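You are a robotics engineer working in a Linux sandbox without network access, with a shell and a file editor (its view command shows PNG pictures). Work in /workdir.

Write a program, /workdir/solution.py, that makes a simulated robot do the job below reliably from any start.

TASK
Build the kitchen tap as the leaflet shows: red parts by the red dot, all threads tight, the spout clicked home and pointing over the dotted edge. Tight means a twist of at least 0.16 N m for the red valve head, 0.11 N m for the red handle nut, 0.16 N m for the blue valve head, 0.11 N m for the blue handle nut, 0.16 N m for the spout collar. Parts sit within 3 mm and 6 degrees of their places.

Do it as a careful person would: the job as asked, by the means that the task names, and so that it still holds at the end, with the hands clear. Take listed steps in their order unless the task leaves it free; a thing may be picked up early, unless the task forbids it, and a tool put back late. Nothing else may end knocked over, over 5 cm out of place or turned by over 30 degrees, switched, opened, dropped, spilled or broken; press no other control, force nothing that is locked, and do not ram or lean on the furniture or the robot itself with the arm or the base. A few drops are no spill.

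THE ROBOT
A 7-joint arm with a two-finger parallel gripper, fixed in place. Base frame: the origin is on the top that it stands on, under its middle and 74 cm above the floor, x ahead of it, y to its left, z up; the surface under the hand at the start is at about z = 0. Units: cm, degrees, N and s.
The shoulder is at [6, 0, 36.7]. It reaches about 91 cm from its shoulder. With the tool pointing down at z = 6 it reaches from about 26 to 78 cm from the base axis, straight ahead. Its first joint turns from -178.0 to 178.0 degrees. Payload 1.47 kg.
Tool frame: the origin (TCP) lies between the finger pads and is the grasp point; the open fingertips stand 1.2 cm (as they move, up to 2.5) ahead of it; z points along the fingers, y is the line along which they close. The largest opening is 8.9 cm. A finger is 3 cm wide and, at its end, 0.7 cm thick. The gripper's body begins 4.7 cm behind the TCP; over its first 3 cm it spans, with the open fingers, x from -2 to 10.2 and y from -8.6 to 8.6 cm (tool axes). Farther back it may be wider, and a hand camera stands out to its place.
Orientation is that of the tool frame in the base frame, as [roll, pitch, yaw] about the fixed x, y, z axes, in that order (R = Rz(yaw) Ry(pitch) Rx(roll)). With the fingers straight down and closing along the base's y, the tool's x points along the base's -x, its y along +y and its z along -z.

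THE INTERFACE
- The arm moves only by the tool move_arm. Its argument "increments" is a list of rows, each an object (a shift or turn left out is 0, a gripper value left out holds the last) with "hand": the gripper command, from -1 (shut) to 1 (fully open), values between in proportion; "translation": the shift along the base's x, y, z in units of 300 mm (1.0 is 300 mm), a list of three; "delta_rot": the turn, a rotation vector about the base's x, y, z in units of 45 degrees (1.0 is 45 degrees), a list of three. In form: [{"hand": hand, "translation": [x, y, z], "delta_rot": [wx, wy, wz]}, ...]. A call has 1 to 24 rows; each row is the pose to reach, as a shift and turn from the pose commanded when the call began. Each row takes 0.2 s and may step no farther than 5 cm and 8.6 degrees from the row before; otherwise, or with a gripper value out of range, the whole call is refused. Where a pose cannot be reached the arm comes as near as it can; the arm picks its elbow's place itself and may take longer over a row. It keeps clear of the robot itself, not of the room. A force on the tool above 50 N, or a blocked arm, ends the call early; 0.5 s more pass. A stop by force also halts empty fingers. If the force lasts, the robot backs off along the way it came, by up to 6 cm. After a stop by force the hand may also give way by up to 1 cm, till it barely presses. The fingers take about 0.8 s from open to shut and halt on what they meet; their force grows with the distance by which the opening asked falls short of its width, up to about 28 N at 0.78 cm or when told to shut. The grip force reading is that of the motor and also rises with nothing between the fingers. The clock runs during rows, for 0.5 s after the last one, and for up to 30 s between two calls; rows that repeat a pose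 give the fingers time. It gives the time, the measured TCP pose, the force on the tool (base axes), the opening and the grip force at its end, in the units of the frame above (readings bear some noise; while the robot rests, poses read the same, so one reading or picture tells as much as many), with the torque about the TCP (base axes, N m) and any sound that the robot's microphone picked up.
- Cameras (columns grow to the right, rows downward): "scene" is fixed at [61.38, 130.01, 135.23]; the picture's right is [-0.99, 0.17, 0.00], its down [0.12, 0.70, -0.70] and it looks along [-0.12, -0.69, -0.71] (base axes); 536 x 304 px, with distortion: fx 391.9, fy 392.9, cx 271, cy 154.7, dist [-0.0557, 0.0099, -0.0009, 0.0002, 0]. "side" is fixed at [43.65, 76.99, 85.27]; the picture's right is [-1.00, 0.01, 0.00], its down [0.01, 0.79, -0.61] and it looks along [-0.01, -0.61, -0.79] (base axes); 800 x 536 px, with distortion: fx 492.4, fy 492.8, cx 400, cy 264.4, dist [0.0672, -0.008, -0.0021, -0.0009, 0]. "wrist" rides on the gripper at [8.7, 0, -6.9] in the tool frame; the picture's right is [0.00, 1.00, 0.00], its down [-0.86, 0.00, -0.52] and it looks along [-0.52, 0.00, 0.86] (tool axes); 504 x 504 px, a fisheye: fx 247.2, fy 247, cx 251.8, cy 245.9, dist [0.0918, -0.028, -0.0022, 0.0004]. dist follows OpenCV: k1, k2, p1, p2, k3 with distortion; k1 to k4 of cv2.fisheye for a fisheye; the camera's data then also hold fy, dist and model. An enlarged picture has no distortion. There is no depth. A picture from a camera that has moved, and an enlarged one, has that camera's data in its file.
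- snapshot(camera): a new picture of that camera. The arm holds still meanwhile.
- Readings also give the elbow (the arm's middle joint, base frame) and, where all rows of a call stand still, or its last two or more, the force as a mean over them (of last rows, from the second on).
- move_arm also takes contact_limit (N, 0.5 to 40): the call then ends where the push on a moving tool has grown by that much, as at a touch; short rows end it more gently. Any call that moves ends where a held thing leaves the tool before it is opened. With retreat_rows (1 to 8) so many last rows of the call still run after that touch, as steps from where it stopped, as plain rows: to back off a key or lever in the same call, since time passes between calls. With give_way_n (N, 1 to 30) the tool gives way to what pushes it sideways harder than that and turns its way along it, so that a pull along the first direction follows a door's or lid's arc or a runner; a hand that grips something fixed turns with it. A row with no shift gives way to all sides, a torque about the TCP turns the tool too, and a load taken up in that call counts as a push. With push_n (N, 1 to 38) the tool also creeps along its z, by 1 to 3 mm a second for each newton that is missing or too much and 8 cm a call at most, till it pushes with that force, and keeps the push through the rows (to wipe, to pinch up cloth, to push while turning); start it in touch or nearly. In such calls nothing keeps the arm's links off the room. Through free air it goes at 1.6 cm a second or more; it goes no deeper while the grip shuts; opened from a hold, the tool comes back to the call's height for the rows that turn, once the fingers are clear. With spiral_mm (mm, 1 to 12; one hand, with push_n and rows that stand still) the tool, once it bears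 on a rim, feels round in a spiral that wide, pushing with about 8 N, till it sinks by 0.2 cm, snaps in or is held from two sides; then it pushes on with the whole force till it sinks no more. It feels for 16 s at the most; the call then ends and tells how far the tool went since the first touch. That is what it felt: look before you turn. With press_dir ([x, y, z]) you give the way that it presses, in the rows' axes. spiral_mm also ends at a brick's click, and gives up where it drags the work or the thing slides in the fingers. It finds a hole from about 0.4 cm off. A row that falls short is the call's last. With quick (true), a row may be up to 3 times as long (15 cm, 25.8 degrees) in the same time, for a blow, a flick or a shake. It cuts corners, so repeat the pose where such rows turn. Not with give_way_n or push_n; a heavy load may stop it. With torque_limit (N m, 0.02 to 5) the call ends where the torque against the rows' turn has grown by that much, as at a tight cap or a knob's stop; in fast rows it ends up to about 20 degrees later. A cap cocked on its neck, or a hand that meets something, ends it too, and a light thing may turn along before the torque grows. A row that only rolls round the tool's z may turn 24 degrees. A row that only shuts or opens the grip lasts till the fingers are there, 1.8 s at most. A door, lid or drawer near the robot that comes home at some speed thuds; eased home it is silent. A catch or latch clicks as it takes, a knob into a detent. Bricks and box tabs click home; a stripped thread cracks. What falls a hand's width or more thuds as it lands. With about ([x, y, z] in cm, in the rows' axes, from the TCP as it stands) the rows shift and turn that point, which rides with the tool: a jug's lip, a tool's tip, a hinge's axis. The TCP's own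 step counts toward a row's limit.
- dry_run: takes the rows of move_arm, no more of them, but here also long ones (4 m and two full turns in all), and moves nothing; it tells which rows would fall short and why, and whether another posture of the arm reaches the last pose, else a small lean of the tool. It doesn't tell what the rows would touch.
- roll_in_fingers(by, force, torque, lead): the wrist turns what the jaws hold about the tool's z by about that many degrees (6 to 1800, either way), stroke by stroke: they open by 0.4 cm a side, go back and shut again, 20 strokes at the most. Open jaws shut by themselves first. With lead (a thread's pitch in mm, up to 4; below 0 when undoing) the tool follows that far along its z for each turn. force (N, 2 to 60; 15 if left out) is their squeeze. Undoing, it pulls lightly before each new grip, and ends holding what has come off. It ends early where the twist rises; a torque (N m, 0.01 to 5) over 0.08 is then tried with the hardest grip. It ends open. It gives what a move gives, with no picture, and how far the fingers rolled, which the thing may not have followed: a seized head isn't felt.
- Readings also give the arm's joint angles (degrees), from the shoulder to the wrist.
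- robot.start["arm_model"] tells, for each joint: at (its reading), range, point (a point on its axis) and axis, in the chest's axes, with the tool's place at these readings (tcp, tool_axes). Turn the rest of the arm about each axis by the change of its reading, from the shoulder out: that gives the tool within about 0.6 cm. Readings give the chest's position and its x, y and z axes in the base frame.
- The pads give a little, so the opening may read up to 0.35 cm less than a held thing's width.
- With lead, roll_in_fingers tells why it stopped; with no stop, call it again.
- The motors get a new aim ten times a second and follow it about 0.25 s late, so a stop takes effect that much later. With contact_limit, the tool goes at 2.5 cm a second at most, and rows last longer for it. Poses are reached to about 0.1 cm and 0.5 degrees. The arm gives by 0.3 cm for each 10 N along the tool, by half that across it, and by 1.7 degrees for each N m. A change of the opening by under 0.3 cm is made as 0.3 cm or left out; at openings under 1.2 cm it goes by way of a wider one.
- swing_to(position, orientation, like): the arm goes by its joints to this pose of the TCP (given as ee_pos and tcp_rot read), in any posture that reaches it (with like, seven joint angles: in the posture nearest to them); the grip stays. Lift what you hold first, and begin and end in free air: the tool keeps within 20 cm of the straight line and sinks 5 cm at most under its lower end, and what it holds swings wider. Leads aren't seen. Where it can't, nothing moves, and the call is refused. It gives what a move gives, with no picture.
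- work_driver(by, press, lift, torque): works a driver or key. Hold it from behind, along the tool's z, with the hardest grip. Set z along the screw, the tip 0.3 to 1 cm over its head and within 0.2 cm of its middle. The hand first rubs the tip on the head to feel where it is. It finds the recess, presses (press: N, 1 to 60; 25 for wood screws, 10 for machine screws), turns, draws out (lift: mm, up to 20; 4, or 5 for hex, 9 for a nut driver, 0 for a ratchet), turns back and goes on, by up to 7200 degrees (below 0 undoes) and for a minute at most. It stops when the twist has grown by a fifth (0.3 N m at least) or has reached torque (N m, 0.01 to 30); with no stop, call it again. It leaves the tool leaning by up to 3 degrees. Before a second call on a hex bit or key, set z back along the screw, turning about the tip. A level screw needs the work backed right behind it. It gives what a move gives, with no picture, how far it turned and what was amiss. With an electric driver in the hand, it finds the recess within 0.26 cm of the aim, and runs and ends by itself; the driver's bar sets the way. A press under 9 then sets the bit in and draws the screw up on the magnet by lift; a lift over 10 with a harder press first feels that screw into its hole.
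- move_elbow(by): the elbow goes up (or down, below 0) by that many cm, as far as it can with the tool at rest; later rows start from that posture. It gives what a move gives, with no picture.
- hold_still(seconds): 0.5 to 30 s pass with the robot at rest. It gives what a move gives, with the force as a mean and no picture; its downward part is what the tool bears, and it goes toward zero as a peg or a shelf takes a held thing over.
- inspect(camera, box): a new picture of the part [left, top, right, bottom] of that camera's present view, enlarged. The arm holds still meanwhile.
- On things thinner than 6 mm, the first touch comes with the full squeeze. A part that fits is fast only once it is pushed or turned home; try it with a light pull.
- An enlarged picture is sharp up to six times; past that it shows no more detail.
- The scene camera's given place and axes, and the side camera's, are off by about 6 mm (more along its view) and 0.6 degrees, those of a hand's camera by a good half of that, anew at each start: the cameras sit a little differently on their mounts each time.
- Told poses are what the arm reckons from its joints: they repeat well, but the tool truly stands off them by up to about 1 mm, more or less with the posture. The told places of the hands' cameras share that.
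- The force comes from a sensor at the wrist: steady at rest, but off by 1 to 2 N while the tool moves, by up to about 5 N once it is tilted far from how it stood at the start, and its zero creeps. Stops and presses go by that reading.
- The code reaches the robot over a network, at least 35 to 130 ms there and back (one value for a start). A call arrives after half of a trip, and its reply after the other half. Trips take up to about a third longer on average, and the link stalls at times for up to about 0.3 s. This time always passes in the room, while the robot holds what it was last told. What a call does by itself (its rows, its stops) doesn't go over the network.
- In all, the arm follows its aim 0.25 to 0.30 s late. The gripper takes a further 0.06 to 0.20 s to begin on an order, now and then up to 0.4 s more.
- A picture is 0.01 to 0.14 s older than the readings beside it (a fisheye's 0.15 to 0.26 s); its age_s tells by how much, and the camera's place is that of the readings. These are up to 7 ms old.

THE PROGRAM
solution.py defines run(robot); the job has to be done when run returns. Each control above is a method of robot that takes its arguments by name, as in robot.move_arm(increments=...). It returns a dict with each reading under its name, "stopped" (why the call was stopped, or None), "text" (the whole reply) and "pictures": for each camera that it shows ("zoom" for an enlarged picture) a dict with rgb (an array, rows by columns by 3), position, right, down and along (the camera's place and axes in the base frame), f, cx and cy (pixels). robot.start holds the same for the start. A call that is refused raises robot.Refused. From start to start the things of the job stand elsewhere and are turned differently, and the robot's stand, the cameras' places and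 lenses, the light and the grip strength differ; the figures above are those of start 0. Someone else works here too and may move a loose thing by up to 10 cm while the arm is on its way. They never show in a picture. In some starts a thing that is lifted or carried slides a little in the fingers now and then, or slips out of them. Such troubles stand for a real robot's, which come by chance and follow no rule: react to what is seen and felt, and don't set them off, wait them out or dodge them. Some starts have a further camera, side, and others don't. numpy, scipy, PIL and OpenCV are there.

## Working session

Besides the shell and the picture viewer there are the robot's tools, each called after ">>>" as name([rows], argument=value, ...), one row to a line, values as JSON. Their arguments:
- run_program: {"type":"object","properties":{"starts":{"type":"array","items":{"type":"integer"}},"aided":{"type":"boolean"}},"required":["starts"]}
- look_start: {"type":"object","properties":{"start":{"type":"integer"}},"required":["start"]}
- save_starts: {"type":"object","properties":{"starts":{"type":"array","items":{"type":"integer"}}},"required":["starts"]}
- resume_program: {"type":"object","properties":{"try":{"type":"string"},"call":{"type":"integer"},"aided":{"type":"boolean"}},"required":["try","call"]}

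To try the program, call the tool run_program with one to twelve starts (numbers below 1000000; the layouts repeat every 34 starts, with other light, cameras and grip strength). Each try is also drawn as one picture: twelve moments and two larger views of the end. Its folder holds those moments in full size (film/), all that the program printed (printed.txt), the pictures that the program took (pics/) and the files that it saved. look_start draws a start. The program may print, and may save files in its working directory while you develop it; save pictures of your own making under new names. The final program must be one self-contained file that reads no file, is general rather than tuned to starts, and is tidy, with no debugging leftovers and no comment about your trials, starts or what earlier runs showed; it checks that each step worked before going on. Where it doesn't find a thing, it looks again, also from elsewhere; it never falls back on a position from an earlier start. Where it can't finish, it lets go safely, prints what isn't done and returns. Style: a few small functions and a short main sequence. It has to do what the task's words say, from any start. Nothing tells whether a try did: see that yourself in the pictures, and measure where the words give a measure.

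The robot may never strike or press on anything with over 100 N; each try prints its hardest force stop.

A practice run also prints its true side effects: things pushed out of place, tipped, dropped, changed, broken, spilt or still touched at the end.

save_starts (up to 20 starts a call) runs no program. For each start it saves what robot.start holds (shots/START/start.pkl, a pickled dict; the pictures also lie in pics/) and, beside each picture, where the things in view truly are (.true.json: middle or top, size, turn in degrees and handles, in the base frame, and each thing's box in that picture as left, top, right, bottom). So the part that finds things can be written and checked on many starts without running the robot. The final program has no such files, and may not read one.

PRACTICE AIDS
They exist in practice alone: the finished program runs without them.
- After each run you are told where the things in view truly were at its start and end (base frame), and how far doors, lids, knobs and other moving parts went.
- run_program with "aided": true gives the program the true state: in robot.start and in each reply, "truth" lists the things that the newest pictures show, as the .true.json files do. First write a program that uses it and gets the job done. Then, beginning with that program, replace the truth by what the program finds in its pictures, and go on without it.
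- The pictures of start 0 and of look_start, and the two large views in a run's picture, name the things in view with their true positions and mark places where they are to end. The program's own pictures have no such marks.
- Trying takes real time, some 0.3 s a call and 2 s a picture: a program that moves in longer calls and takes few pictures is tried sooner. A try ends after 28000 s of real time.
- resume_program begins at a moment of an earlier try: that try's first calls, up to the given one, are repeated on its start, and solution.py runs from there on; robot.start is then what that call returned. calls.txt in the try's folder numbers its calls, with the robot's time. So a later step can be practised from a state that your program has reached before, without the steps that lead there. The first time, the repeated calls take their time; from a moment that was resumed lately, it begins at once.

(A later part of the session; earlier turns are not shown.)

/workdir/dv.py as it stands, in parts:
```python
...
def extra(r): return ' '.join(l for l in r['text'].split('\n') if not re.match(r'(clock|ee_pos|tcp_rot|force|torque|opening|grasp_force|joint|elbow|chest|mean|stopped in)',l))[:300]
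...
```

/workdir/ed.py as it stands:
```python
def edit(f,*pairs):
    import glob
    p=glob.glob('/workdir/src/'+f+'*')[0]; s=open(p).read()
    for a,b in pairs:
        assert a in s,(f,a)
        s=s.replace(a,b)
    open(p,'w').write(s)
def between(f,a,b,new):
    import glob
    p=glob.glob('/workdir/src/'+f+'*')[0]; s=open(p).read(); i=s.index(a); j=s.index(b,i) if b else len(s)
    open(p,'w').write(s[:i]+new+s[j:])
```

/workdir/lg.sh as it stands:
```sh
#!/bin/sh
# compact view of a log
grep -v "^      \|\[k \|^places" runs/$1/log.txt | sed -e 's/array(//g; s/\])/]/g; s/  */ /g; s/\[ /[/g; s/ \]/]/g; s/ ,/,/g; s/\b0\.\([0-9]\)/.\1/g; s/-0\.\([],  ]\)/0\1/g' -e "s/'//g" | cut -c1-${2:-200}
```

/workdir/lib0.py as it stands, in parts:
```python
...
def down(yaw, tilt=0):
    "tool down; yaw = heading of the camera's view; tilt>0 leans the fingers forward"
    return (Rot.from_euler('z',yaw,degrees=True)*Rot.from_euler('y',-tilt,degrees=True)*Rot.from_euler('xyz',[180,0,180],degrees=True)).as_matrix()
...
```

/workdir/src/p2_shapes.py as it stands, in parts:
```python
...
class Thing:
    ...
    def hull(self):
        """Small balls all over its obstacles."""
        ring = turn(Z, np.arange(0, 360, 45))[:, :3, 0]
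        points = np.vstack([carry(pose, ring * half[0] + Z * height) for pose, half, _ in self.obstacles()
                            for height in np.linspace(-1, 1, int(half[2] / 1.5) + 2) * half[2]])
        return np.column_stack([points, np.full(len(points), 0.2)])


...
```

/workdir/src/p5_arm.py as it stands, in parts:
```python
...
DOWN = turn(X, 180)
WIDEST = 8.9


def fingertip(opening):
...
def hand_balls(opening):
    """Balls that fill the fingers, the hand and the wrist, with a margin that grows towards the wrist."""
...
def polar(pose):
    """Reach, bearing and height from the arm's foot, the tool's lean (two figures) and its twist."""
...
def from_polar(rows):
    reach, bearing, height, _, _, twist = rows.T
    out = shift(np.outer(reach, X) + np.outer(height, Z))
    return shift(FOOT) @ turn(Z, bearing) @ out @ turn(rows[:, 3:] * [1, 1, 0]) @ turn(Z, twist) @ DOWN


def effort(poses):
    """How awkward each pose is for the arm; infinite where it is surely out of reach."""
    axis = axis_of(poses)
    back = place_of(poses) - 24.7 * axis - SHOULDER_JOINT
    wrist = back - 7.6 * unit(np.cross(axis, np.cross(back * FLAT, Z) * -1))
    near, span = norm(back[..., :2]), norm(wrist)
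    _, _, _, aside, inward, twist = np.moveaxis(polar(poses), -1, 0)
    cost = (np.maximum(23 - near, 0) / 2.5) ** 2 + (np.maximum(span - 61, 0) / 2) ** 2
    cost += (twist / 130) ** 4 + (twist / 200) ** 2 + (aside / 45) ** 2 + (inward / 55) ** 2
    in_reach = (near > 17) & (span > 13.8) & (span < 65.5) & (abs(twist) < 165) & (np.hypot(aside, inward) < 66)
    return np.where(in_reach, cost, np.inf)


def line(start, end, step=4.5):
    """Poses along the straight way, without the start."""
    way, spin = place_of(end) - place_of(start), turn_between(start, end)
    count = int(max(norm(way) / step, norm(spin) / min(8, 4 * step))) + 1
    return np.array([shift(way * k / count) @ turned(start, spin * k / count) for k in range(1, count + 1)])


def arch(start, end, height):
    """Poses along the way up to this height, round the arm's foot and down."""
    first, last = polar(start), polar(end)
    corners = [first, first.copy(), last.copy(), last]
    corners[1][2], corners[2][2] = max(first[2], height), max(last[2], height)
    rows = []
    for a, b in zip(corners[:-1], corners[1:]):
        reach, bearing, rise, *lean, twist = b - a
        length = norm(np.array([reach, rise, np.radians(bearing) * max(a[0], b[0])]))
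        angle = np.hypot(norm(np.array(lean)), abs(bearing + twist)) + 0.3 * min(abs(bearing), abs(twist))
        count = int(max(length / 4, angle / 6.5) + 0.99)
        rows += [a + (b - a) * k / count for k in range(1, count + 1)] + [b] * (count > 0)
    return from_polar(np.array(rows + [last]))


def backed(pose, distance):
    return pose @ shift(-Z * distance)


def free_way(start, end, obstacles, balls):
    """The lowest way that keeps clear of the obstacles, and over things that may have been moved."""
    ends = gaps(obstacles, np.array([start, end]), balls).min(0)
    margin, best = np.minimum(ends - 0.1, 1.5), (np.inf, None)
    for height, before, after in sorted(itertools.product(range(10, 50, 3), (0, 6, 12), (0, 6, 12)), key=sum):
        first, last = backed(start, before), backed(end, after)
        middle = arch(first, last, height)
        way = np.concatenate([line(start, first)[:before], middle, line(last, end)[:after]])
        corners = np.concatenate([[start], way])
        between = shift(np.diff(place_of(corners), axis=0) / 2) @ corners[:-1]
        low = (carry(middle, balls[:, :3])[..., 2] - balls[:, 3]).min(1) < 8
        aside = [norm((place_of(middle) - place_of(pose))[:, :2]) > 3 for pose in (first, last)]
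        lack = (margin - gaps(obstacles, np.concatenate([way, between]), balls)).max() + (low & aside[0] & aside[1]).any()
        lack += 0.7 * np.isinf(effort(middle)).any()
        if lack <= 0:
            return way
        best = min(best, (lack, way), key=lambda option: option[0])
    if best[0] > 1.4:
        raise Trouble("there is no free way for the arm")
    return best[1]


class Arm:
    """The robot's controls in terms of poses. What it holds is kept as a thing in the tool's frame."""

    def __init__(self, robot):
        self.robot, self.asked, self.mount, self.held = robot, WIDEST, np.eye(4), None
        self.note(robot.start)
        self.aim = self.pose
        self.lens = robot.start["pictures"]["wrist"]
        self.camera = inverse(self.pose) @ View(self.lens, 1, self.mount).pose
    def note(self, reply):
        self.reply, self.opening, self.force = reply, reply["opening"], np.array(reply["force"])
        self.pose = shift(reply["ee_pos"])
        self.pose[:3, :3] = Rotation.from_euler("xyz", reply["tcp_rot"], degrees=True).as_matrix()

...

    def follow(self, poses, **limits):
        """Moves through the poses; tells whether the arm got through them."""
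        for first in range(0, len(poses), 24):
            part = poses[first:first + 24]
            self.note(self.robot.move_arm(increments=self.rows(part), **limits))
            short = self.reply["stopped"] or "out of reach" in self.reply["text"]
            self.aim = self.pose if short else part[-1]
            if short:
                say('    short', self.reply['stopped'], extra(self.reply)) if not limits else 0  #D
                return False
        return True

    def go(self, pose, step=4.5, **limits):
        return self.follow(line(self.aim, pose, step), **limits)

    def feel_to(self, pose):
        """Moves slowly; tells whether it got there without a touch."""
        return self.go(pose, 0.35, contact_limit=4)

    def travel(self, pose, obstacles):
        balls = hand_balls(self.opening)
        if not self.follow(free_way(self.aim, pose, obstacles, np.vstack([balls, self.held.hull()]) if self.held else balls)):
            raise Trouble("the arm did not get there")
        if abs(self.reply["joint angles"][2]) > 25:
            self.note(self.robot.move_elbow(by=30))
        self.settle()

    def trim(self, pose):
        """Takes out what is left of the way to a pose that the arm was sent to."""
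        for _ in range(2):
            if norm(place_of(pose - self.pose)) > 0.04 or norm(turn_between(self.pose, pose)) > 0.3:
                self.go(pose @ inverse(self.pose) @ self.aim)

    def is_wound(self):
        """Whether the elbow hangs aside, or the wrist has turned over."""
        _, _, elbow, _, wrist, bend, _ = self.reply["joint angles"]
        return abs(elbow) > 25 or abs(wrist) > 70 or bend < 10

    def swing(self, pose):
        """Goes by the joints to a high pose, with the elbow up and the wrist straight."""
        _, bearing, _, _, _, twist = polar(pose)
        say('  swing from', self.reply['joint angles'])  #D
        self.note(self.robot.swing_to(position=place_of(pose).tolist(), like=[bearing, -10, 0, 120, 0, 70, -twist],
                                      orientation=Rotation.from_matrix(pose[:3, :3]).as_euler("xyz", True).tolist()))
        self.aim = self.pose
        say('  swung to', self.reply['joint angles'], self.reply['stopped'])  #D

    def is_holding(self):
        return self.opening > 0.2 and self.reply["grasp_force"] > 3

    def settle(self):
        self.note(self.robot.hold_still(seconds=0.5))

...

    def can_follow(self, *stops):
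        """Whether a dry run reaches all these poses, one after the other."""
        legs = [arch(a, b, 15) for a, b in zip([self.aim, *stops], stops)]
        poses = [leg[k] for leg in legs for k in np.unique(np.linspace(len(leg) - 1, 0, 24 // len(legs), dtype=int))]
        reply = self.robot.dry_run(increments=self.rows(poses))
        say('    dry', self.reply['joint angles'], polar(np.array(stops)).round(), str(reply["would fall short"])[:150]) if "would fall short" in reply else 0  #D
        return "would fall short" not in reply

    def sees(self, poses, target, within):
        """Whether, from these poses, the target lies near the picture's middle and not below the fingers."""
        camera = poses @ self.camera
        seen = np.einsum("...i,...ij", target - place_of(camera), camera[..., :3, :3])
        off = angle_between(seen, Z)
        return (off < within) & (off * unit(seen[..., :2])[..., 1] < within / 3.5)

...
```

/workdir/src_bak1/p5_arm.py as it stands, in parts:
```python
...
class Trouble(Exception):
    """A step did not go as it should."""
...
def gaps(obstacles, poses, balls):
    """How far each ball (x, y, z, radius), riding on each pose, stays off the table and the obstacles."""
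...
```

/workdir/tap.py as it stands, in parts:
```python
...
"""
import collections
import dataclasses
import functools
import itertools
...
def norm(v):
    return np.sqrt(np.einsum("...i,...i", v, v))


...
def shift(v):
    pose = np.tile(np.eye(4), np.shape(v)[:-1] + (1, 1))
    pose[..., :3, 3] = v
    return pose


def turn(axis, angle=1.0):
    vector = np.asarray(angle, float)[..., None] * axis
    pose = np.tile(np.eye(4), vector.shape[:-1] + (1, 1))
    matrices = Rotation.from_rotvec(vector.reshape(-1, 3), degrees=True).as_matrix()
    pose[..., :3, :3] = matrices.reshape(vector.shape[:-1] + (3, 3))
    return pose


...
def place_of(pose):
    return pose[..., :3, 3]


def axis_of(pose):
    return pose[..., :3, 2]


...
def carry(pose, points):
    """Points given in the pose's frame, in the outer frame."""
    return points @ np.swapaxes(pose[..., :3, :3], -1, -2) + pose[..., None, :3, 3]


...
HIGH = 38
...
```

View /workdir/start0/pics/000_side.png

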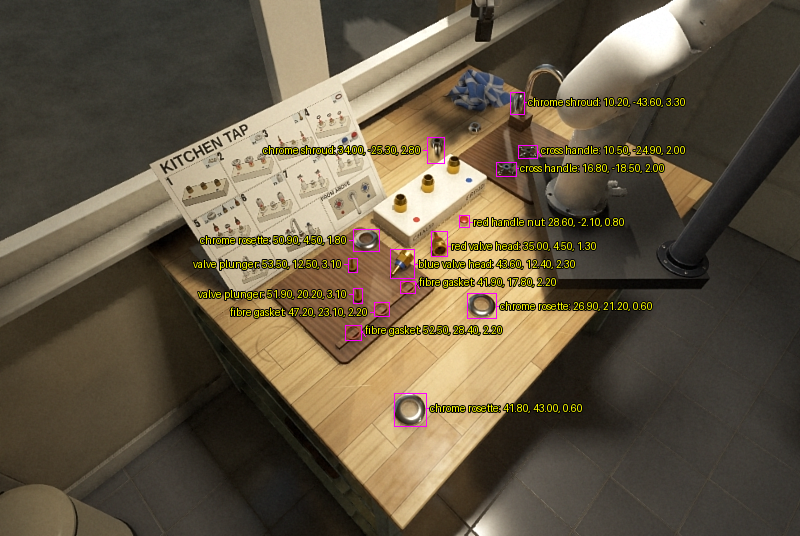

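```bash
cd /workdir; for s in 34 36 38 39 41 45 46 47 59 61; do echo "--- $s"; ./lg.sh 018_start$s 210 | grep -n "swing\|swung\|TROUBLE\|short \|spout in hand\|spout points" | head -24; done
```

```text
--- 34
1: swing from [124.5, 29.1, -134.4, 126.5, 21.0, 75.7, -18.9]
2: swung to [.1, -19.1, .0, 127.4, -.1, 71.6, .0] None
7: swing from [-49.1, -21.2, -38.6, 124.4, -13.5, 72.9, 12.0]
8: swung to [-94.5, -16.1, .9, 124.8, -.1, 71.3, .1] None
9: swing from [-52.3, -37.2, 30.5, 136.1, 18.6, 77.8, -18.5]
10: swung to [-12.3, -31.3, -.3, 137.0, -.2, 74.2, .3] None
126: swing from [5.3, -26.7, -39.7, 127.4, -17.1, 74.4, 15.5]
127: swung to [-40.7, -19.7, -1.1, 128.0, -.5, 71.7, .5] None
206:TROUBLE the spout is no longer where it was [-51.8, -11.7, -30.6, 148.4, -12.1, 40.6, -26.0]
208: swing from [-22.8, -36.6, 29.1, 136.2, 17.2, 77.5, -42.1]
209: swung to [14.3, -31.1, .2, 136.8, .1, 74.4, -24.9] None
211: swing from [-23.1, -28.4, -38.1, 128.8, -17.6, 74.8, 41.0]
212: swung to [-69.8, -21.3, .6, 129.3, .0, 72.0, 24.8] None
218: spout in hand [.05 .05 0.] .78
224: spout points .83 [.02 .11 -.16] .81 .41
--- 36
3: swing from [-19.1, -19.7, -28.4, 125.4, -9.6, 72.4, 8.2]
4: swung to [-49.9, -17.1, -1.7, 125.7, -.4, 71.4, .5] None
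5: swing from [-5.2, -37.1, 29.8, 136.4, 17.8, 77.3, -17.8]
6: swung to [33.3, -31.1, -.3, 136.7, .0, 74.5, -.1] None
81: short stopped in row 1: the held thing left the tool; the commanded pose is now the measured one 
83:TROUBLE the fingers did not close on the gasket [34.8, 10.0, 6.6, 152.3, -4.1, 18.0, .6]
84: swing from [59.4, 27.7, 28.3, 74.4, -13.1, 81.1, -17.2]
85: swung to [77.7, 25.4, 2.5, 74.5, -1.3, 80.2, -24.4] None
86: swing from [38.7, -35.9, -26.2, 136.7, -15.2, 76.4, -9.9]
87: swung to [5.7, -31.2, -.3, 137.0, -.1, 74.2, -25.0] None
88: swing from [-28.0, -35.2, -25.4, 136.4, -14.7, 76.5, -10.4]
89: swung to [-59.0, -31.3, -1.0, 136.9, -.4, 74.2, -24.4] None
90: swing from [-24.8, -34.4, 29.9, 134.8, 16.8, 76.8, 8.5]
91: swung to [12.5, -29.1, .5, 135.4, .3, 73.6, 24.9] None
92: swing from [45.6, 28.3, 32.0, 74.3, -14.5, 81.3, 8.3]
93: swung to [67.2, 25.5, 1.6, 74.3, -.9, 80.4, .5] None
94: swing from [21.4, -37.1, -29.7, 136.4, -17.7, 77.3, 17.5]
95: swung to [-16.4, -31.1, -.2, 136.8, -.2, 74.5, .2] None
--- 38
3: swing from [21.7, 5.4, 41.5, 103.3, -4.0, 72.8, 3.0]
4: swung to [58.6, 4.3, 2.8, 103.1, -.3, 72.9, .3] None
88: swing from [106.4, 46.9, -82.1, 78.9, -133.4, -91.9, 144.8]
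89: swung to [61.2, -6.1, 3.7, 115.0, .3, 70.8, -.1] None
148: swing from [28.8, -52.5, -46.1, 134.4, -35.0, 88.2, 35.4]
149: swung to [-36.9, -31.1, -.5, 136.8, -.3, 74.4, .4] None
153: [25. -2. 4. -1. 22. 2.]] row 8, 9, 10, 11, 12, 13, 14 (row 8: the arm would meet the robots body; short by .6 cm and .0 degrees; another posture of the arm reaches the last
154: dry [-24.4, -60.9, -56.8, 176.7, -45.9, 74.8, 34.2] [[14. -36. 4. -2. 22. 6.]] row 8, 9, 10, 11, 12 (row 8: the arm would meet the robots body; short by .6 cm and .0 degrees; another posture of the arm reaches
159: swing from [36.4, -36.4, -29.6, 135.8, -17.4, 77.6, 17.3]
160: swung to [-1.4, -31.2, .0, 136.9, -.2, 74.2, .0] None
184: swing from [32.2, -41.4, -36.8, 135.8, -23.7, 80.1, 23.4]
185: swung to [-16.1, -31.1, -.3, 136.8, -.2, 74.3, .1] None
201: spout in hand [2.57 .1 -.26] .03
204: spout in hand [2.57 .15 -.26] .03
207: spout in hand [2.62 .1 -.27] .03
210:TROUBLE the spout does not go home [15.2, -24.1, 21.6, 150.3, 11.0, 53.2, 28.2]
211: spout in hand [2.45 -.1 -.24] .04
214: swing from [42.6, 13.8, 38.6, 94.3, -8.8, 75.2, -19.2]
215: swung to [74.8, 10.9, 1.9, 94.8, -.3, 74.3, -24.9] None
217: swing from [28.2, -35.4, -36.4, 133.0, -20.7, 77.8, 45.0]
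218: swung to [-18.0, -27.3, -.1, 134.0, -.2, 73.3, 25.2] None
220: swing from [24.1, 5.4, 38.8, 103.2, -3.3, 72.9, 2.5]
221: swung to [48.5, 4.3, 13.4, 103.2, -1.2, 72.6, .9] None
223:TROUBLE the boards, the leaflet and the spout are not all to be seen [57.3, 26.2, 18.0, 74.6, -8.0, 80.5, 4.5]
--- 39
3: swing from [-56.9, -10.5, -38.3, 116.9, -7.0, 71.5, 5.7]
4: swung to [-94.4, -8.4, -3.6, 117.2, -.6, 71.2, .3] None
5: swing from [-55.1, -35.5, 26.2, 136.4, 15.3, 76.6, -14.8]
6: swung to [-21.0, -31.3, -.5, 137.0, -.3, 74.1, .3] None
22: short stopped in row 2: the held thing left the tool; the commanded pose is now the measured one 
23:TROUBLE the arm did not get there [4.4, 39.6, 10.6, 107.2, -12.5, 33.8, 8.1]
36: short stopped in row 4: the held thing left the tool; the commanded pose is now the measured one 
37:TROUBLE the arm did not get there [7.6, -28.0, 18.1, 179.4, 17.1, 35.3, -6.5]
38: swing from [-62.5, 15.6, -40.3, 92.6, 10.1, 75.6, 18.2]
39: swung to [-94.6, 12.6, -3.1, 92.5, .5, 75.1, 24.7] None
52: short stopped in row 7: the held thing left the tool; the commanded pose is now the measured one 
53:TROUBLE the arm did not get there [-15.6, 12.7, 16.1, 138.0, -6.0, 30.1, 8.6]
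54: swing from [-62.3, -10.0, -33.3, 117.0, -5.9, 71.6, 5.0]
55: swung to [-94.1, -8.2, -3.8, 117.1, -.7, 71.2, .7] None
99: [35. -77. 4. 25. -39. 32.]] row 19 (row 19: joint 5, 7 at its end (1 is at the shoulder); short by .8 cm and 14.0 degrees; another posture of the arm reaches the last pose)
102: short None out of reach, approached as far as the arm can: row 7 (row 7: joint 2, 7 at its end (1 is at the shoulder); short by 1.2 cm and .0 degrees)
103:TROUBLE the arm did not get there [15.8, -115.8, -69.9, 156.9, 94.0, -75.9, -175.4]
105: [32. -64. 4. 35. -30. 49.]] row 2, 3, 4, 5, 6 (row 2: joint 2, 7 at its end (1 is at the shoulder); short by 2.3 cm and 1.0 degrees; another posture of the arm reaches the last p
108: swing from [2.2, 44.4, -108.6, 111.6, -138.4, -86.7, 132.2]
109:TROUBLE it found no way there; nothing moved [2.2, 44.4, -108.6, 111.6, -138.4, -86.7, 132.2]
110: swing from [2.2, 44.4, -108.6, 111.6, -138.3, -86.7, 132.2]
111: swung to [-67.3, -28.8, -.7, 135.2, -.3, 73.5, .2] None
132: short stopped in row 10: the held thing left the tool; the commanded pose is now the measured one heard: thud
133:TROUBLE the arm did not get there [25.4, 9.8, -32.8, 143.6, 12.3, 28.2, -6.5]
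--- 41
3: swing from [-47.9, -27.8, -33.3, 129.8, -15.2, 74.6, 14.2]
4: swung to [-85.6, -22.9, -2.0, 130.6, -.8, 72.1, .8] None
5: swing from [-43.8, -31.2, 31.3, 132.4, 16.0, 75.8, -15.2]
6: swung to [-5.2, -26.0, .1, 133.0, .0, 73.2, .1] None
30: short stopped in row 12: the held thing left the tool; the commanded pose is now the measured one 
31:TROUBLE the arm did not get there [-10.5, 11.7, 11.9, 142.0, -6.0, 26.4, 6.2]
32: swing from [14.5, 27.4, 27.5, 74.6, -12.1, 80.7, -18.0]
33: swung to [33.8, 25.6, .8, 74.1, -.4, 80.5, -24.9] None
34: swing from [-36.7, -45.0, -41.2, 135.4, -28.0, 82.5, 3.1]
35: swung to [-93.1, -31.3, .5, 137.0, .2, 74.1, -25.0] None
39: swing from [-51.0, -2.9, -37.4, 110.7, -1.9, 71.5, 26.3]
40: swung to [-68.6, -2.4, -20.3, 110.7, -.9, 71.4, 25.6] None
41: swing from [-23.3, 3.1, 26.5, 104.8, -1.4, 72.7, 26.3]
42: swung to [-2.8, 2.9, 5.4, 104.8, -.2, 72.6, 25.5] None
45: swing from [-36.4, -32.7, -41.6, 130.0, -21.8, 76.2, 19.7]
46: swung to [-85.0, -22.8, -2.6, 130.5, -.9, 72.2, .6] None
47: swing from [-43.9, -31.5, 31.4, 132.8, 16.1, 75.4, -15.0]
48: swung to [-5.2, -25.9, .1, 133.0, -.1, 73.2, .2] None
50: swing from [-35.7, -4.3, -30.2, 112.4, -2.0, 71.1, 1.2]
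51: swung to [-64.9, -3.6, -1.6, 112.2, -.2, 71.4, .4] None
53: swing from [-29.8, -20.7, 29.6, 125.9, 10.6, 72.5, -9.8]
54: swung to [4.6, -17.6, -.2, 126.2, -.1, 71.5, .2] None
56: swing from [-44.0, -41.0, -36.7, 135.7, -23.4, 80.1, -1.8]
57: swung to [-93.0, -31.1, .4, 136.9, .3, 74.2, -25.3] None
--- 45
1: swing from [-39.3, -23.4, 33.6, 127.0, 13.1, 73.3, -11.5]
2: swung to [.3, -18.8, -.2, 127.2, -.2, 71.8, .1] None
6: swing from [34.3, -22.3, 30.7, 126.9, 11.6, 72.9, -10.5]
7: swung to [67.4, -19.2, 2.2, 127.5, .8, 71.4, -.9] None
9: swing from [-4.6, -34.6, -52.0, 125.6, -27.1, 79.3, 24.6]
10: swung to [-69.3, -19.0, -.7, 127.3, -.2, 71.6, .1] None
13: swing from [-8.8, -37.4, 31.3, 136.0, 18.6, 77.9, -18.4]
14: swung to [30.6, -31.1, .5, 136.9, .3, 74.2, -.3] None
15: swing from [-9.6, -19.6, -37.5, 123.6, -12.1, 72.6, 10.3]
16: swung to [-50.6, -15.0, -1.6, 123.8, -.3, 71.2, .3] None
63: [26. -14. 4. 0. 17. -1.]] row 7, 8, 9, 10, 11, 12, 13, 14, 15 (row 7: the arm would meet the robots body; short by 1.4 cm and 7.0 degrees; another posture of the arm reaches t
64: dry [31.5, -27.8, -9.3, 179.6, -6.9, 43.1, -35.2] [[11. 0 5. -27. 27. 45.]] row 7, 8, 9, 10, 11, 12, 13, 14 (row 7: the arm would meet the robots body; short by .4 cm and 2.0 degrees; another posture of the ar
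66: [30. -18. 4. 1. -17. 3.]] row 9, 10, 11, 12, 13, 14, 16 (row 9: the arm would meet the robots body; short by .1 cm and 3.0 degrees; another posture of the arm reaches the las
67: dry [31.5, -27.8, -9.3, 179.6, -6.9, 43.1, -35.2] [[12. 1. 4. -27. 27. -136.]] row 18, 19, 20, 21, 22, 23, 24 (row 18: the arm would meet the robots body; short by .1 cm and 3.0 degrees; another posture of the
69: [30. -19. 4. 25. -22. 49.]] row 10, 11, 12, 13, 14, 15 (row 10: the arm would meet the robots body; short by .3 cm and 170.0 degrees; another posture of the arm reaches the las
70: dry [31.5, -27.8, -9.3, 179.6, -6.9, 43.1, -35.2] [[12. 2. 4. -37. 40. -137.]] row 20, 21, 22, 23, 24 (row 20: the arm would meet the robots body; short by .3 cm and 9.0 degrees; another posture of the arm rea
72: [30. -19. 4. 31. -27. 49.]] row 10, 11, 12, 13, 14, 15 (row 10: the arm would meet the robots body; short by .4 cm and 184.0 degrees; another posture of the arm reaches the las
73: dry [31.5, -27.8, -9.3, 179.6, -6.9, 43.1, -35.2] [[12. 4. 4. -51. 35. -124.]] row 20, 21, 22, 23, 24 (row 20: the arm would meet the robots body; short by .3 cm and 336.0 degrees; no clear posture reaches the
75: [30. -18. 4. -17. -19. -42.]] row 10, 11, 12, 13, 14, 15, 16 (row 10: the arm would meet the robots body; short by .3 cm and 168.0 degrees; another posture of the arm reaches the
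76: dry [31.5, -27.8, -9.3, 179.6, -6.9, 43.1, -35.2] [[12. 0. 4. -23. 40. -150.]] row 19, 20, 21, 22, 23, 24 (row 19: the arm would meet the robots body; short by .1 cm and 4.0 degrees; another posture of the arm
77:TROUBLE there is no room to take the gasket [31.5, -27.8, -9.3, 179.6, -6.9, 43.1, -35.2]
81: [26. -14. 4. 0. 9. -1.]] row 10, 11, 12, 13, 14 (row 10: the arm would meet the robots body; short by .6 cm and .0 degrees; another posture of the arm reaches the last pose
82: dry [2.6, -20.4, -14.0, 174.5, -8.0, 40.8, 5.6] [[14. -34. 4. -29. 6. 79.]] row 15, 16, 17, 18, 19 (row 15: the arm would meet the robots body; short by .6 cm and .0 degrees; no clear posture reaches the last 
84: [27. -14. 4. 0 -9. -1.]] row 11, 12, 13, 14 (row 11: the arm would meet the robots body; short by 4.2 cm and .0 degrees; another posture of the arm reaches the last pose)
--- 46
3: swing from [9.1, -24.7, -37.4, 126.8, -15.0, 73.8, 13.6]
4: swung to [-33.6, -19.2, -1.2, 127.6, -.5, 71.3, .4] None
6: swing from [18.0, -27.2, 43.4, 126.3, 18.9, 75.2, -17.1]
7: swung to [68.3, -18.8, 1.5, 127.2, .6, 71.7, -.3] None
10: swing from [6.5, -36.8, -29.3, 136.2, -17.7, 77.5, 17.5]
11: swung to [-30.7, -31.3, -.4, 137.0, -.4, 74.1, .3] None
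12: swing from [9.5, -19.6, 37.3, 123.5, 12.6, 72.8, -11.0]
13: swung to [50.6, -15.2, 1.7, 124.0, .4, 71.3, -.3] None
20:TROUBLE the rosette is no longer where it was [63.4, 61.1, 6.6, 63.8, -7.1, 55.4, 10.9]
42: swing from [7.0, -35.6, -26.2, 136.5, -15.0, 76.6, -10.0]
43: swung to [-25.8, -31.2, -.2, 137.1, -.3, 74.0, -24.8] None
44: swing from [16.2, -36.6, 28.8, 136.1, 17.0, 77.4, -41.9]
45: swung to [51.9, -31.2, 1.0, 137.0, .5, 74.3, -25.3] None
99: short stopped in row 4: the held thing left the tool; the commanded pose is now the measured one 
100:TROUBLE the arm did not get there [-.8, -8.0, -28.5, 158.3, -6.8, 28.8, 16.7]
101: swing from [47.2, 27.3, 25.5, 74.3, -11.6, 81.0, 31.7]
102: swung to [64.3, 25.6, 1.4, 74.1, -.5, 80.3, 25.4] None
103:TROUBLE there is no free way for the arm [64.2, 25.6, 1.5, 74.2, -.6, 80.3, 25.4]
104:TROUBLE there is no free way for the arm [64.2, 25.6, 1.5, 74.2, -.6, 80.3, 25.4]
105:TROUBLE there is no free way for the arm [64.2, 25.6, 1.5, 74.2, -.6, 80.3, 25.4]
106:TROUBLE there is no free way for the arm [64.2, 25.6, 1.5, 74.2, -.6, 80.3, 25.4]
107:TROUBLE there is no free way for the arm [64.2, 25.6, 1.5, 74.2, -.6, 80.3, 25.4]
108:TROUBLE there is no free way for the arm [64.2, 25.6, 1.5, 74.2, -.6, 80.3, 25.4]
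109:TROUBLE there is no free way for the arm [64.2, 25.6, 1.5, 74.2, -.6, 80.3, 25.4]
--- 47
4: swing from [-12.2, -42.3, -38.4, 135.4, -24.8, 81.0, 25.0]
5: swung to [-61.6, -31.2, -1.2, 136.9, -.7, 74.3, .9] None
6: swing from [-25.5, -5.3, 34.1, 112.9, 3.2, 71.4, -2.5]
7: swung to [6.5, -4.1, 3.3, 112.8, .3, 71.3, -.2] None
17: swing from [.6, 27.0, 25.9, 74.9, -11.3, 80.4, 6.5]
18: swung to [18.8, 25.4, .7, 74.5, -.4, 80.1, .3] None
105: short None out of reach, approached as far as the arm can: row 18 (row 18: the arm is stretched; short by .5 cm and 5.0 degrees)
106: swing from [30.5, 55.4, 9.6, 23.4, 162.1, -88.4, -167.0]
107: swung to [27.4, 23.8, -.4, 76.8, .3, 79.5, -.2] None
198: spout in hand [-.02 .05 0.] .75
205: spout points 1.23 [-.01 -.02 -.22] .2 .24
--- 59
4: swing from [-51.5, -27.7, -30.6, 130.6, -14.3, 74.0, 13.1]
5: swung to [-85.5, -23.1, -2.3, 130.9, -.9, 72.1, .9] None
6: swing from [-43.6, -31.2, 31.0, 132.5, 15.9, 75.7, -14.9]
7: swung to [-5.0, -25.9, -.1, 133.1, -.3, 72.9, .5] None
123: swing from [8.4, -22.1, -37.6, 125.2, -14.1, 73.0, 12.5]
124: swung to [-34.3, -16.9, -.9, 125.6, -.4, 71.2, .4] None
157: dry [-26.3, -64.8, -64.0, 173.8, -51.2, 79.1, 39.7] [[15. -94. 12. 0 15. -40.]] row 12, 13, 14 (row 12: the arm would meet the robots body; short by 2.6 cm and .0 degrees; another posture of the arm reaches th
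161: [25. -45. 4. 0. 0. 0]] row 10, 11, 12, 13, 14 (row 10: the arm would meet the robots body; short by .9 cm and .0 degrees; another posture of the arm reaches the last pose
162: dry [-47.6, -27.0, -13.5, 179.9, -10.1, 42.0, -33.6] [[16. -75. 4. 0. 14. 0]] row 14, 15, 16, 17, 18 (row 14: the arm would meet the robots body; short by .9 cm and .0 degrees; another posture of the arm reach
164: [25. -57. 4. -36. -19. -63.]] row 11, 12, 13, 14, 17, 18, 19, 20, 21, 22, 23, 24 (row 11: the arm would meet the robots body; short by 1.6 cm and 5.0 degrees; another posture of t
165: dry [-47.6, -27.0, -13.5, 179.9, -10.1, 42.0, -33.6] [[16. -73. 4. -25. 48. -153.]] row 22, 23, 24 (row 22: the arm would meet the robots body; short by 1.7 cm and .0 degrees; another posture of the arm reache
167: [25. -57. 4. -43. -22. -63.]] row 11, 12, 13, 14, 16, 24 (row 11: the arm would meet the robots body; short by 1.5 cm and 5.0 degrees; another posture of the arm reaches the last 
168: dry [-47.6, -27.0, -13.5, 179.9, -10.1, 42.0, -33.6] [[16. -72. 4. -41. 47. -139.]] row 22, 23, 24 (row 22: the arm would meet the robots body; short by 1.5 cm and .0 degrees; another posture of the arm reache
170: [25. -57. 4. -43. -22. -63.]] row 10, 11, 12, 13, 14, 19 (row 10: the arm would meet the robots body; short by 1.5 cm and .0 degrees; another posture of the arm reaches the last 
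171: dry [-47.6, -27.0, -13.5, 179.9, -10.1, 42.0, -33.6] [[16. -79. 4. 51. 35. 124.]] row 18, 19, 20, 21, 22 (row 18: the arm would meet the robots body; short by 1.5 cm and .0 degrees; another posture of the arm 
172:TROUBLE there is no room to take the blue nut [-47.6, -27.0, -13.5, 179.9, -10.1, 42.0, -33.6]
173: dry [-26.6, -62.9, -62.4, 173.4, -49.2, 77.7, 38.5] [[15. -93. 13. 0 15. -40.]] row 12, 13, 14 (row 12: the arm would meet the robots body; short by 1.2 cm and .0 degrees; another posture of the arm reaches th
177: [25. -45. 4. 0. 0. 0]] row 10, 11, 12, 13, 14 (row 10: the arm would meet the robots body; short by 1.1 cm and .0 degrees; another posture of the arm reaches the last pose
178: dry [-32.3, -29.8, -34.1, 178.6, -25.3, 45.1, -23.3] [[16. -75. 4. 0. 14. 0]] row 14, 15, 16, 17, 18 (row 14: the arm would meet the robots body; short by 1.1 cm and .0 degrees; another posture of the arm reac
180: [25. -57. 4. -36. -19. -63.]] row 11, 12, 13, 14, 24 (row 11: the arm would meet the robots body; short by 1.6 cm and 5.0 degrees; another posture of the arm reaches the last pose
181: dry [-32.3, -29.8, -34.1, 178.6, -25.3, 45.1, -23.3] [[16. -73. 4. -25. 48. -152.]] row 22, 23, 24 (row 22: the arm would meet the robots body; short by 1.7 cm and .0 degrees; another posture of the arm reache
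183: [25. -57. 4. -43. -22. -63.]] row 11, 12, 13, 14, 16, 24 (row 11: the arm would meet the robots body; short by 1.5 cm and 5.0 degrees; another posture of the arm reaches the last 
184: dry [-32.3, -29.8, -34.1, 178.6, -25.3, 45.1, -23.3] [[16. -72. 4. -41. 46. -138.]] row 22, 23, 24 (row 22: the arm would meet the robots body; short by 1.7 cm and .0 degrees; another posture of the arm reache
186: [25. -57. 4. -43. -22. -63.]] row 10, 11, 12, 13, 14 (row 10: the arm would meet the robots body; short by 1.7 cm and .0 degrees; another posture of the arm reaches the last pose
--- 61
1: swing from [123.3, 29.7, -133.5, 126.4, 21.9, 76.0, -19.6]
2: swung to [.0, -18.9, -.1, 127.3, .2, 71.6, -.2] None
44: short stopped in row 6: the held thing left the tool; the commanded pose is now the measured one 
45:TROUBLE the arm did not get there [13.9, 37.5, 9.9, 99.3, -9.5, 37.2, 5.1]
56:TROUBLE there is no room to take the gasket [19.5, 44.9, 10.0, 86.4, -9.2, 49.8, 5.4]
75:TROUBLE there is no room to take the gasket [21.6, 44.5, 7.1, 86.9, -6.8, 48.8, 3.9]
78:TROUBLE there is no room to take the gasket [21.4, 44.3, 7.3, 87.3, -6.8, 48.4, 3.8]
81:TROUBLE there is no room to take the gasket [21.4, 44.2, 7.3, 87.5, -7.0, 48.4, 3.8]
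84:TROUBLE there is no room to take the gasket [21.3, 44.4, 7.4, 87.1, -7.0, 48.9, 3.9]
87:TROUBLE there is no room to take the gasket [21.3, 44.4, 7.5, 87.0, -7.0, 48.8, 4.1]
90:TROUBLE there is no room to take the gasket [21.2, 44.4, 7.5, 87.2, -7.1, 48.5, 4.0]
93:TROUBLE there is no room to take the gasket [21.1, 44.4, 7.7, 87.2, -7.1, 48.8, 3.8]
96:TROUBLE there is no room to take the gasket [21.0, 44.1, 7.7, 87.6, -7.2, 48.2, 3.9]
```

```bash
cd /workdir; cp -r src src_bak5; cat > e1.py <<'EOF'
from ed import *
between('p5','def arch(','def backed(','''def arch(start, end, height, reach=None):
    """Poses along the way up to this height, round the arm's foot (at this reach, if one is given) and down."""
    corners = np.repeat([polar(start), polar(end)], 3, 0)
    corners[1:5, 2] = np.maximum(corners[1:5, 2], height)
    corners[2:4, 0] = reach or corners[2:4, 0]
    rows = []
    for a, b in zip(corners[:-1], corners[1:]):
        out, bearing, rise, *lean, twist = b - a
        length = norm(np.array([out, rise, np.radians(bearing) * max(a[0], b[0])]))
        angle = np.hypot(norm(np.array(lean)), abs(bearing + twist)) + 0.3 * min(abs(bearing), abs(twist))
        count = int(max(length / 4, angle / 6.5) + 0.99)
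        rows += [a + (b - a) * k / count for k in range(1, count + 1)] + [b] * (count > 0)
    return from_polar(np.array(rows + [corners[-1]]))


def thinned(poses, count):
    """So many of the poses, without those that lie most nearly on the way between their neighbours."""
    marks = carry(poses, np.array([Z * 0, Z * -15, X * 10])).reshape(len(poses), -1)
    kept = np.arange(len(poses))
    while len(kept) > count:
        steps = norm(np.diff(marks[kept], axis=0))
        kept = np.delete(kept, 1 + (steps[:-1] + steps[1:] - norm(marks[kept[2:]] - marks[kept[:-2]])).argmin())
    return poses[kept]


''')
between('p5','def free_way(','class Arm:','''def free_way(start, end, obstacles, balls, reach=None):
    """The lowest way that keeps clear of the obstacles, and over things that may have been moved; else None."""
    ends = gaps(obstacles, np.array([start, end]), balls).min(0)
    margin, best = np.minimum(ends - 0.1, 1.5), (1.4, None)
    for height, before, after in sorted(itertools.product(range(10, 50, 3), (0, 6, 12), (0, 6, 12)), key=sum):
        first, last = backed(start, before), backed(end, after)
        middle = arch(first, last, height, reach)
        way = np.concatenate([line(start, first)[:before], middle, line(last, end)[:after]])
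        corners = np.concatenate([[start], way])
        between = shift(np.diff(place_of(corners), axis=0) / 2) @ corners[:-1]
        low = (carry(middle, balls[:, :3])[..., 2] - balls[:, 3]).min(1) < 8
        aside = [norm((place_of(middle) - place_of(pose))[:, :2]) > 3 for pose in (first, last)]
        lack = (margin - gaps(obstacles, np.concatenate([way, between]), balls)).max() + (low & aside[0] & aside[1]).any()
        lack += 0.7 * np.isinf(effort(middle)).any()
        if lack <= 0:
            return way
        best = min(best, (lack, way), key=lambda option: option[0])
    return best[1]


def free_ways(start, end, obstacles, balls):
    """The direct way, then one that turns at a handy reach."""
    for reach in (None, HANDY):
        way = free_way(start, end, obstacles, balls, reach)
        if way is not None:
            yield way


''')
edit('p5',('WIDEST = 8.9\n','WIDEST = 8.9\nHANDY, HIGH = 38, 38  # a reach at which the arm turns freely, and a height above everything on the table\n'))
between('p5','    def follow(','    def go(','''    def follow(self, poses, **limits):
        """Moves through the poses; tells whether the arm got through them."""
        for first in range(0, len(poses), 24):
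            part = poses[first:first + 24]
            self.note(self.robot.move_arm(increments=self.rows(part), **limits))
            short = self.reply["stopped"] or "out of reach" in self.reply["text"]
            self.aim = self.pose if short else part[-1]
            if short:
                say('    short', self.reply['stopped'], extra(self.reply)) if not limits else 0  #D
                return False
        return True

    def can_follow(self, way):
        """Whether a dry run gets along these poses."""
        try:
            reply = self.robot.dry_run(increments=self.rows(thinned(np.concatenate([[self.aim], way]), 25)[1:]))
        except self.robot.Refused:
            say('    dry refused')  #D
            return False
        say('    dry', self.reply['joint angles'], polar(way[-1]).round(), str(reply["would fall short"])[:150]) if "would fall short" in reply else 0  #D
        return "would fall short" not in reply

    def way_to(self, pose, obstacles):
        """A free way that a dry run bears out, or None."""
        balls = np.vstack([hand_balls(self.opening), *([self.held.hull()] if self.held else [])])
        return next(filter(self.can_follow, free_ways(self.aim, pose, obstacles, balls)), None)

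''')
between('p5','    def travel(','    def trim(','''    def travel(self, pose, obstacles, way=None):
        """Goes to the pose by the given or a free way; if there is none from here, by way of the usual posture."""
        way = self.way_to(pose, obstacles) if way is None else way
        if way is None:
            self.rise(*polar(pose)[[0, 1, 5]], obstacles)
            way = self.way_to(pose, obstacles)
        if way is None or not self.follow(way):
            raise Trouble("the arm did not get there")
        if abs(self.reply["joint angles"][2]) > 25:
            self.note(self.robot.move_elbow(by=30))
        self.settle()

    def rise(self, reach, bearing, twist, obstacles):
        """Takes the hand to a place above everything on the table, and the arm to its usual posture."""
        pose = high_pose(np.clip(reach, 32, 60), bearing, np.clip(twist, -90, 90))
        way = self.way_to(pose, obstacles)
        if way is None or not self.follow(way):
            self.back_out(obstacles)
            self.swing([pose, high_pose(HANDY + 7, polar(self.aim)[1], 0), high_pose(HANDY + 7, bearing, 0)])
            way = self.way_to(pose, obstacles)
            if way is None or not self.follow(way):
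                raise Trouble("the arm did not get above the table")
        if self.is_wound():
            self.swing([pose])
        self.settle()

    def back_out(self, obstacles):
        """Gains height step by step, whichever way the arm can, before it goes by its joints."""
        balls = np.vstack([hand_balls(self.opening), *([self.held.hull()] if self.held else [])])
        for _ in range(8):
            if (carry(self.aim, balls[:, :3])[:, 2] - balls[:, 3]).min() > 25:
                return
            reach, bearing = polar(self.aim)[:2]
            out = turn(Z, bearing)[:3, 0] * np.clip((45 - reach) / 2, -5, 5)
            margin = np.minimum(gaps(obstacles, self.aim, balls) - 0.1, 0.5)
            ways = [line(self.aim, shift(step) @ self.aim, 1.5)
                    for step in (out + Z * 5, Z * 5, -5 * axis_of(self.aim), out + Z, out * 2)]
            way = next((way for way in ways if (gaps(obstacles, way, balls) > margin).all() and self.can_follow(way)), None)
            if way is None or not self.follow(way):
                break
        if self.pose[2, 3] < 18:
            raise Trouble("the arm did not get above the table")

''')
between('p5','    def swing(','    def is_holding(','''    def swing(self, poses):
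        """Goes by the joints to the first high pose that it can, with the elbow up and the wrist straight."""
        for pose in poses:
            _, bearing, _, _, _, twist = polar(pose)
            angles = Rotation.from_matrix(pose[:3, :3]).as_euler("xyz", True)
            say('  swing from', self.reply['joint angles'])  #D
            with contextlib.suppress(self.robot.Refused):
                self.note(self.robot.swing_to(position=place_of(pose).tolist(), orientation=angles.tolist(),
                                              like=[bearing, -10, 0, 120, 0, 70, -twist]))
                self.aim = self.pose
                say('  swung to', self.reply['joint angles'], self.reply['stopped'])  #D
                return

''')
s=open('src/p5_arm.py').read()
i=s.index('    def can_follow(self, *stops)'); j=s.index('    def sees(')
open('src/p5_arm.py','w').write(s[:i]+s[j:])
edit('p5',('def effort(poses):','''def high_pose(reach, bearing, twist):
    return from_polar(np.array([[reach, bearing, HIGH, 0, 0, twist]]))[0]


def effort(poses):'''))
edit('p1',('import collections\n','import collections\nimport contextlib\n'))
EOF
./py e1.py; grep -n "go_high\|can_follow" src/* dev.py
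```

```text
src/p5_arm.py:159:    def can_follow(self, way):
src/p5_arm.py:172:        return next(filter(self.can_follow, free_ways(self.aim, pose, obstacles, balls)), None)
src/p5_arm.py:218:            way = next((way for way in ways if (gaps(obstacles, way, balls) > margin).all() and self.can_follow(way)), None)
src/p6_looking.py:8:def go_high(arm, reach, bearing, twist=0):
src/p6_looking.py:26:    go_high(arm, *polar(tap)[:2])
src/p6_looking.py:45:            go_high(arm, reach, bearing)
src/p6_looking.py:66:        go_high(arm, norm(station - FOOT) + 2, heading(station - FOOT), twist)
src/p6_looking.py:107:        go_high(arm, *polar(shift(target))[:2])
src/p6_looking.py:118:            if arm.can_follow(pose):
src/p7_planning.py:129:            if arm.can_follow(*stops):
src/p7_planning.py:131:            failed.append(stops if arm.can_follow(stops[0]) else stops[:1])
src/p8_handling.py:318:        go_high(arm, 35, polar(arm.aim)[1])
```

```bash
cd /workdir; for s in 34 36 38 39 41 45 46 47 59 61; do ./lg.sh 018_start$s 170 | awk -v s=$s '/^==/{name=$2" "$3} /SLID/{slid=$0} /peck/{n++; last=$0; if(n==1) first=$0} /felt/{ if (name ~ /gasket/ || slid!="" || n>1) print s, name, "pecks", n, "|", substr(first,13,60), "|", $0 ~ /felt/ ? $(NF>8?3:3) : "", "|", substr(slid,10,120); n=0; slid=""}'; done
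```

```text
34 gasket -1 pecks 1 | ] height 7.1 off [-.02 -.01] F [-.6 -.2 .3] | 7.09 | 
34 gasket 0 pecks 1 | ] height 7.26 off [.02 -.01] F [-2.1 .8 8.5] | 7.11 | 
34 gasket 1 pecks 1 | ] height 7.09 off [-.03 .03] F [-.9 1.2 2.5] | 7.1 | 
34 shroud -1 pecks 2 | ] height 8.43 off [-.06 0.] F [-1.6 1.4 6.2] | 6.34 | 
34 handle 1 pecks 4 | ] height 12.99 off [.03 -.05] F [-2.5 -.1 8.8] | 11.54 | 
36 gasket -1 pecks 1 | ] height 7.07 off [.01 -.03] F [.4 .7 -.4] | 7.05 | 
36 gasket 0 pecks 1 | ] height 7.25 off [.04 .03] F [-1.7 -.6 8.4] | 7.06 | 
36 gasket 1 pecks 2 | ] height 7.88 off [.02 .03] F [-.1 0. 5.8] | 7.87 | ([0, -.04, -.02], [0, -4., 0], .4) ([-.33, -.05, .19], [-1., -2., 0], .5) SLID
38 gasket -1 pecks 1 | ] height 7.34 off [0. .01] F [-2.8 -.7 8.6] | 7.05 | 
38 gasket 0 pecks 1 | ] height 7.38 off [.03 0.] F [-2.2 -1.8 8.1] | 7.08 | 
38 gasket 1 pecks 1 | ] height 7.2 off [-.02 .04] F [-2.2 -.7 6.6] | 7.08 | 
39 gasket -1 pecks 1 | ] height 7.2 off [.01 .02] F [-1.3 1. 6.8] | 7.07 | 
39 gasket 0 pecks 1 | ] height 7.12 off [-.01 .01] F [.4 .9 1.8] | 7.07 | 
39 gasket 1 pecks 1 | ] height 7.24 off [-.01 0] F [-5.1 -.2 8.5] | 7.07 | 
39 collar 0 pecks 1 | ] height 8.25 off [.02 -.03] F [-3.3 1.3 6.9] | 7.4 | ([-.06, .01, -.07], [0, 0, 0], .2) ([-.3, .01, .08], [0, 1., 0], .71) SLID
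39 red head pecks 1 | ] height 8.04 off [-.07 -.02] F [-5.9 -1.2 7.4] | head | ([.03, .03, .04], [0., 1., 1.], .31) ([-.07, .02, -.11], [0., 5., 1.], .4) SLID
45 gasket -1 pecks 1 | ] height 7.12 off [0. .01] F [-1.9 -.3 .9] | 7.08 | 
45 gasket 0 pecks 1 | ] height 7.15 off [.02 -.03] F [.4 1.2 7.] | 7.05 | 
46 gasket -1 pecks 1 | ] height 7.18 off [.09 .07] F [-1.5 -.1 8.1] | 7.09 | 
46 gasket 0 pecks 1 | ] height 7.71 off [.04 -.03] F [-1.5 -1.8 6.3] | 7.77 | ([-.01, -.03, -.07], [0., 1., 0], .04) ([-.33, -.08, -.34], [0, 2., 0.], .46) SLID
46 gasket 1 pecks 1 | ] height 7.2 off [-.02 .01] F [-1.3 -1.2 6.2] | 7.07 | 
47 gasket -1 pecks 1 | ] height 7.23 off [0. .02] F [-3.2 .5 7.1] | 7.07 | 
47 gasket 0 pecks 1 | ] height 7.22 off [.03 .03] F [-2.2 -.5 6.2] | 7.08 | 
47 gasket 1 pecks 1 | ] height 7.27 off [.01 .04] F [-3.8 -.6 6.7] | 7.07 | 
59 gasket -1 pecks 1 | ] height 7.39 off [.04 -.02] F [-2.2 .5 8.8] | 7.11 | 
59 gasket 0 pecks 1 | ] height 7.29 off [0. .05] F [-3.4 1.3 8.3] | 7.08 | 
59 gasket 1 pecks 1 | ] height 7.31 off [-.03 .07] F [-4.4 .5 7.7] | 7.1 | 
59 blue head pecks 1 | ] height 8.1 off [0 .06] F [-1.4 3.3 5.9] | head | ([-.06, -.01, .07], [0., 1., 0], .23) ([-.35, -.02, .49], [0, 3., 0.], .33) SLID
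61 gasket -1 pecks 1 | ] height 7.31 off [.03 -.03] F [-1.1 .2 6.8] | 7.09 | 
61 gasket 0 pecks 1 | ] height 7.32 off [.01 -.03] F [-2.3 0. 8.8] | 7.11 | 
```

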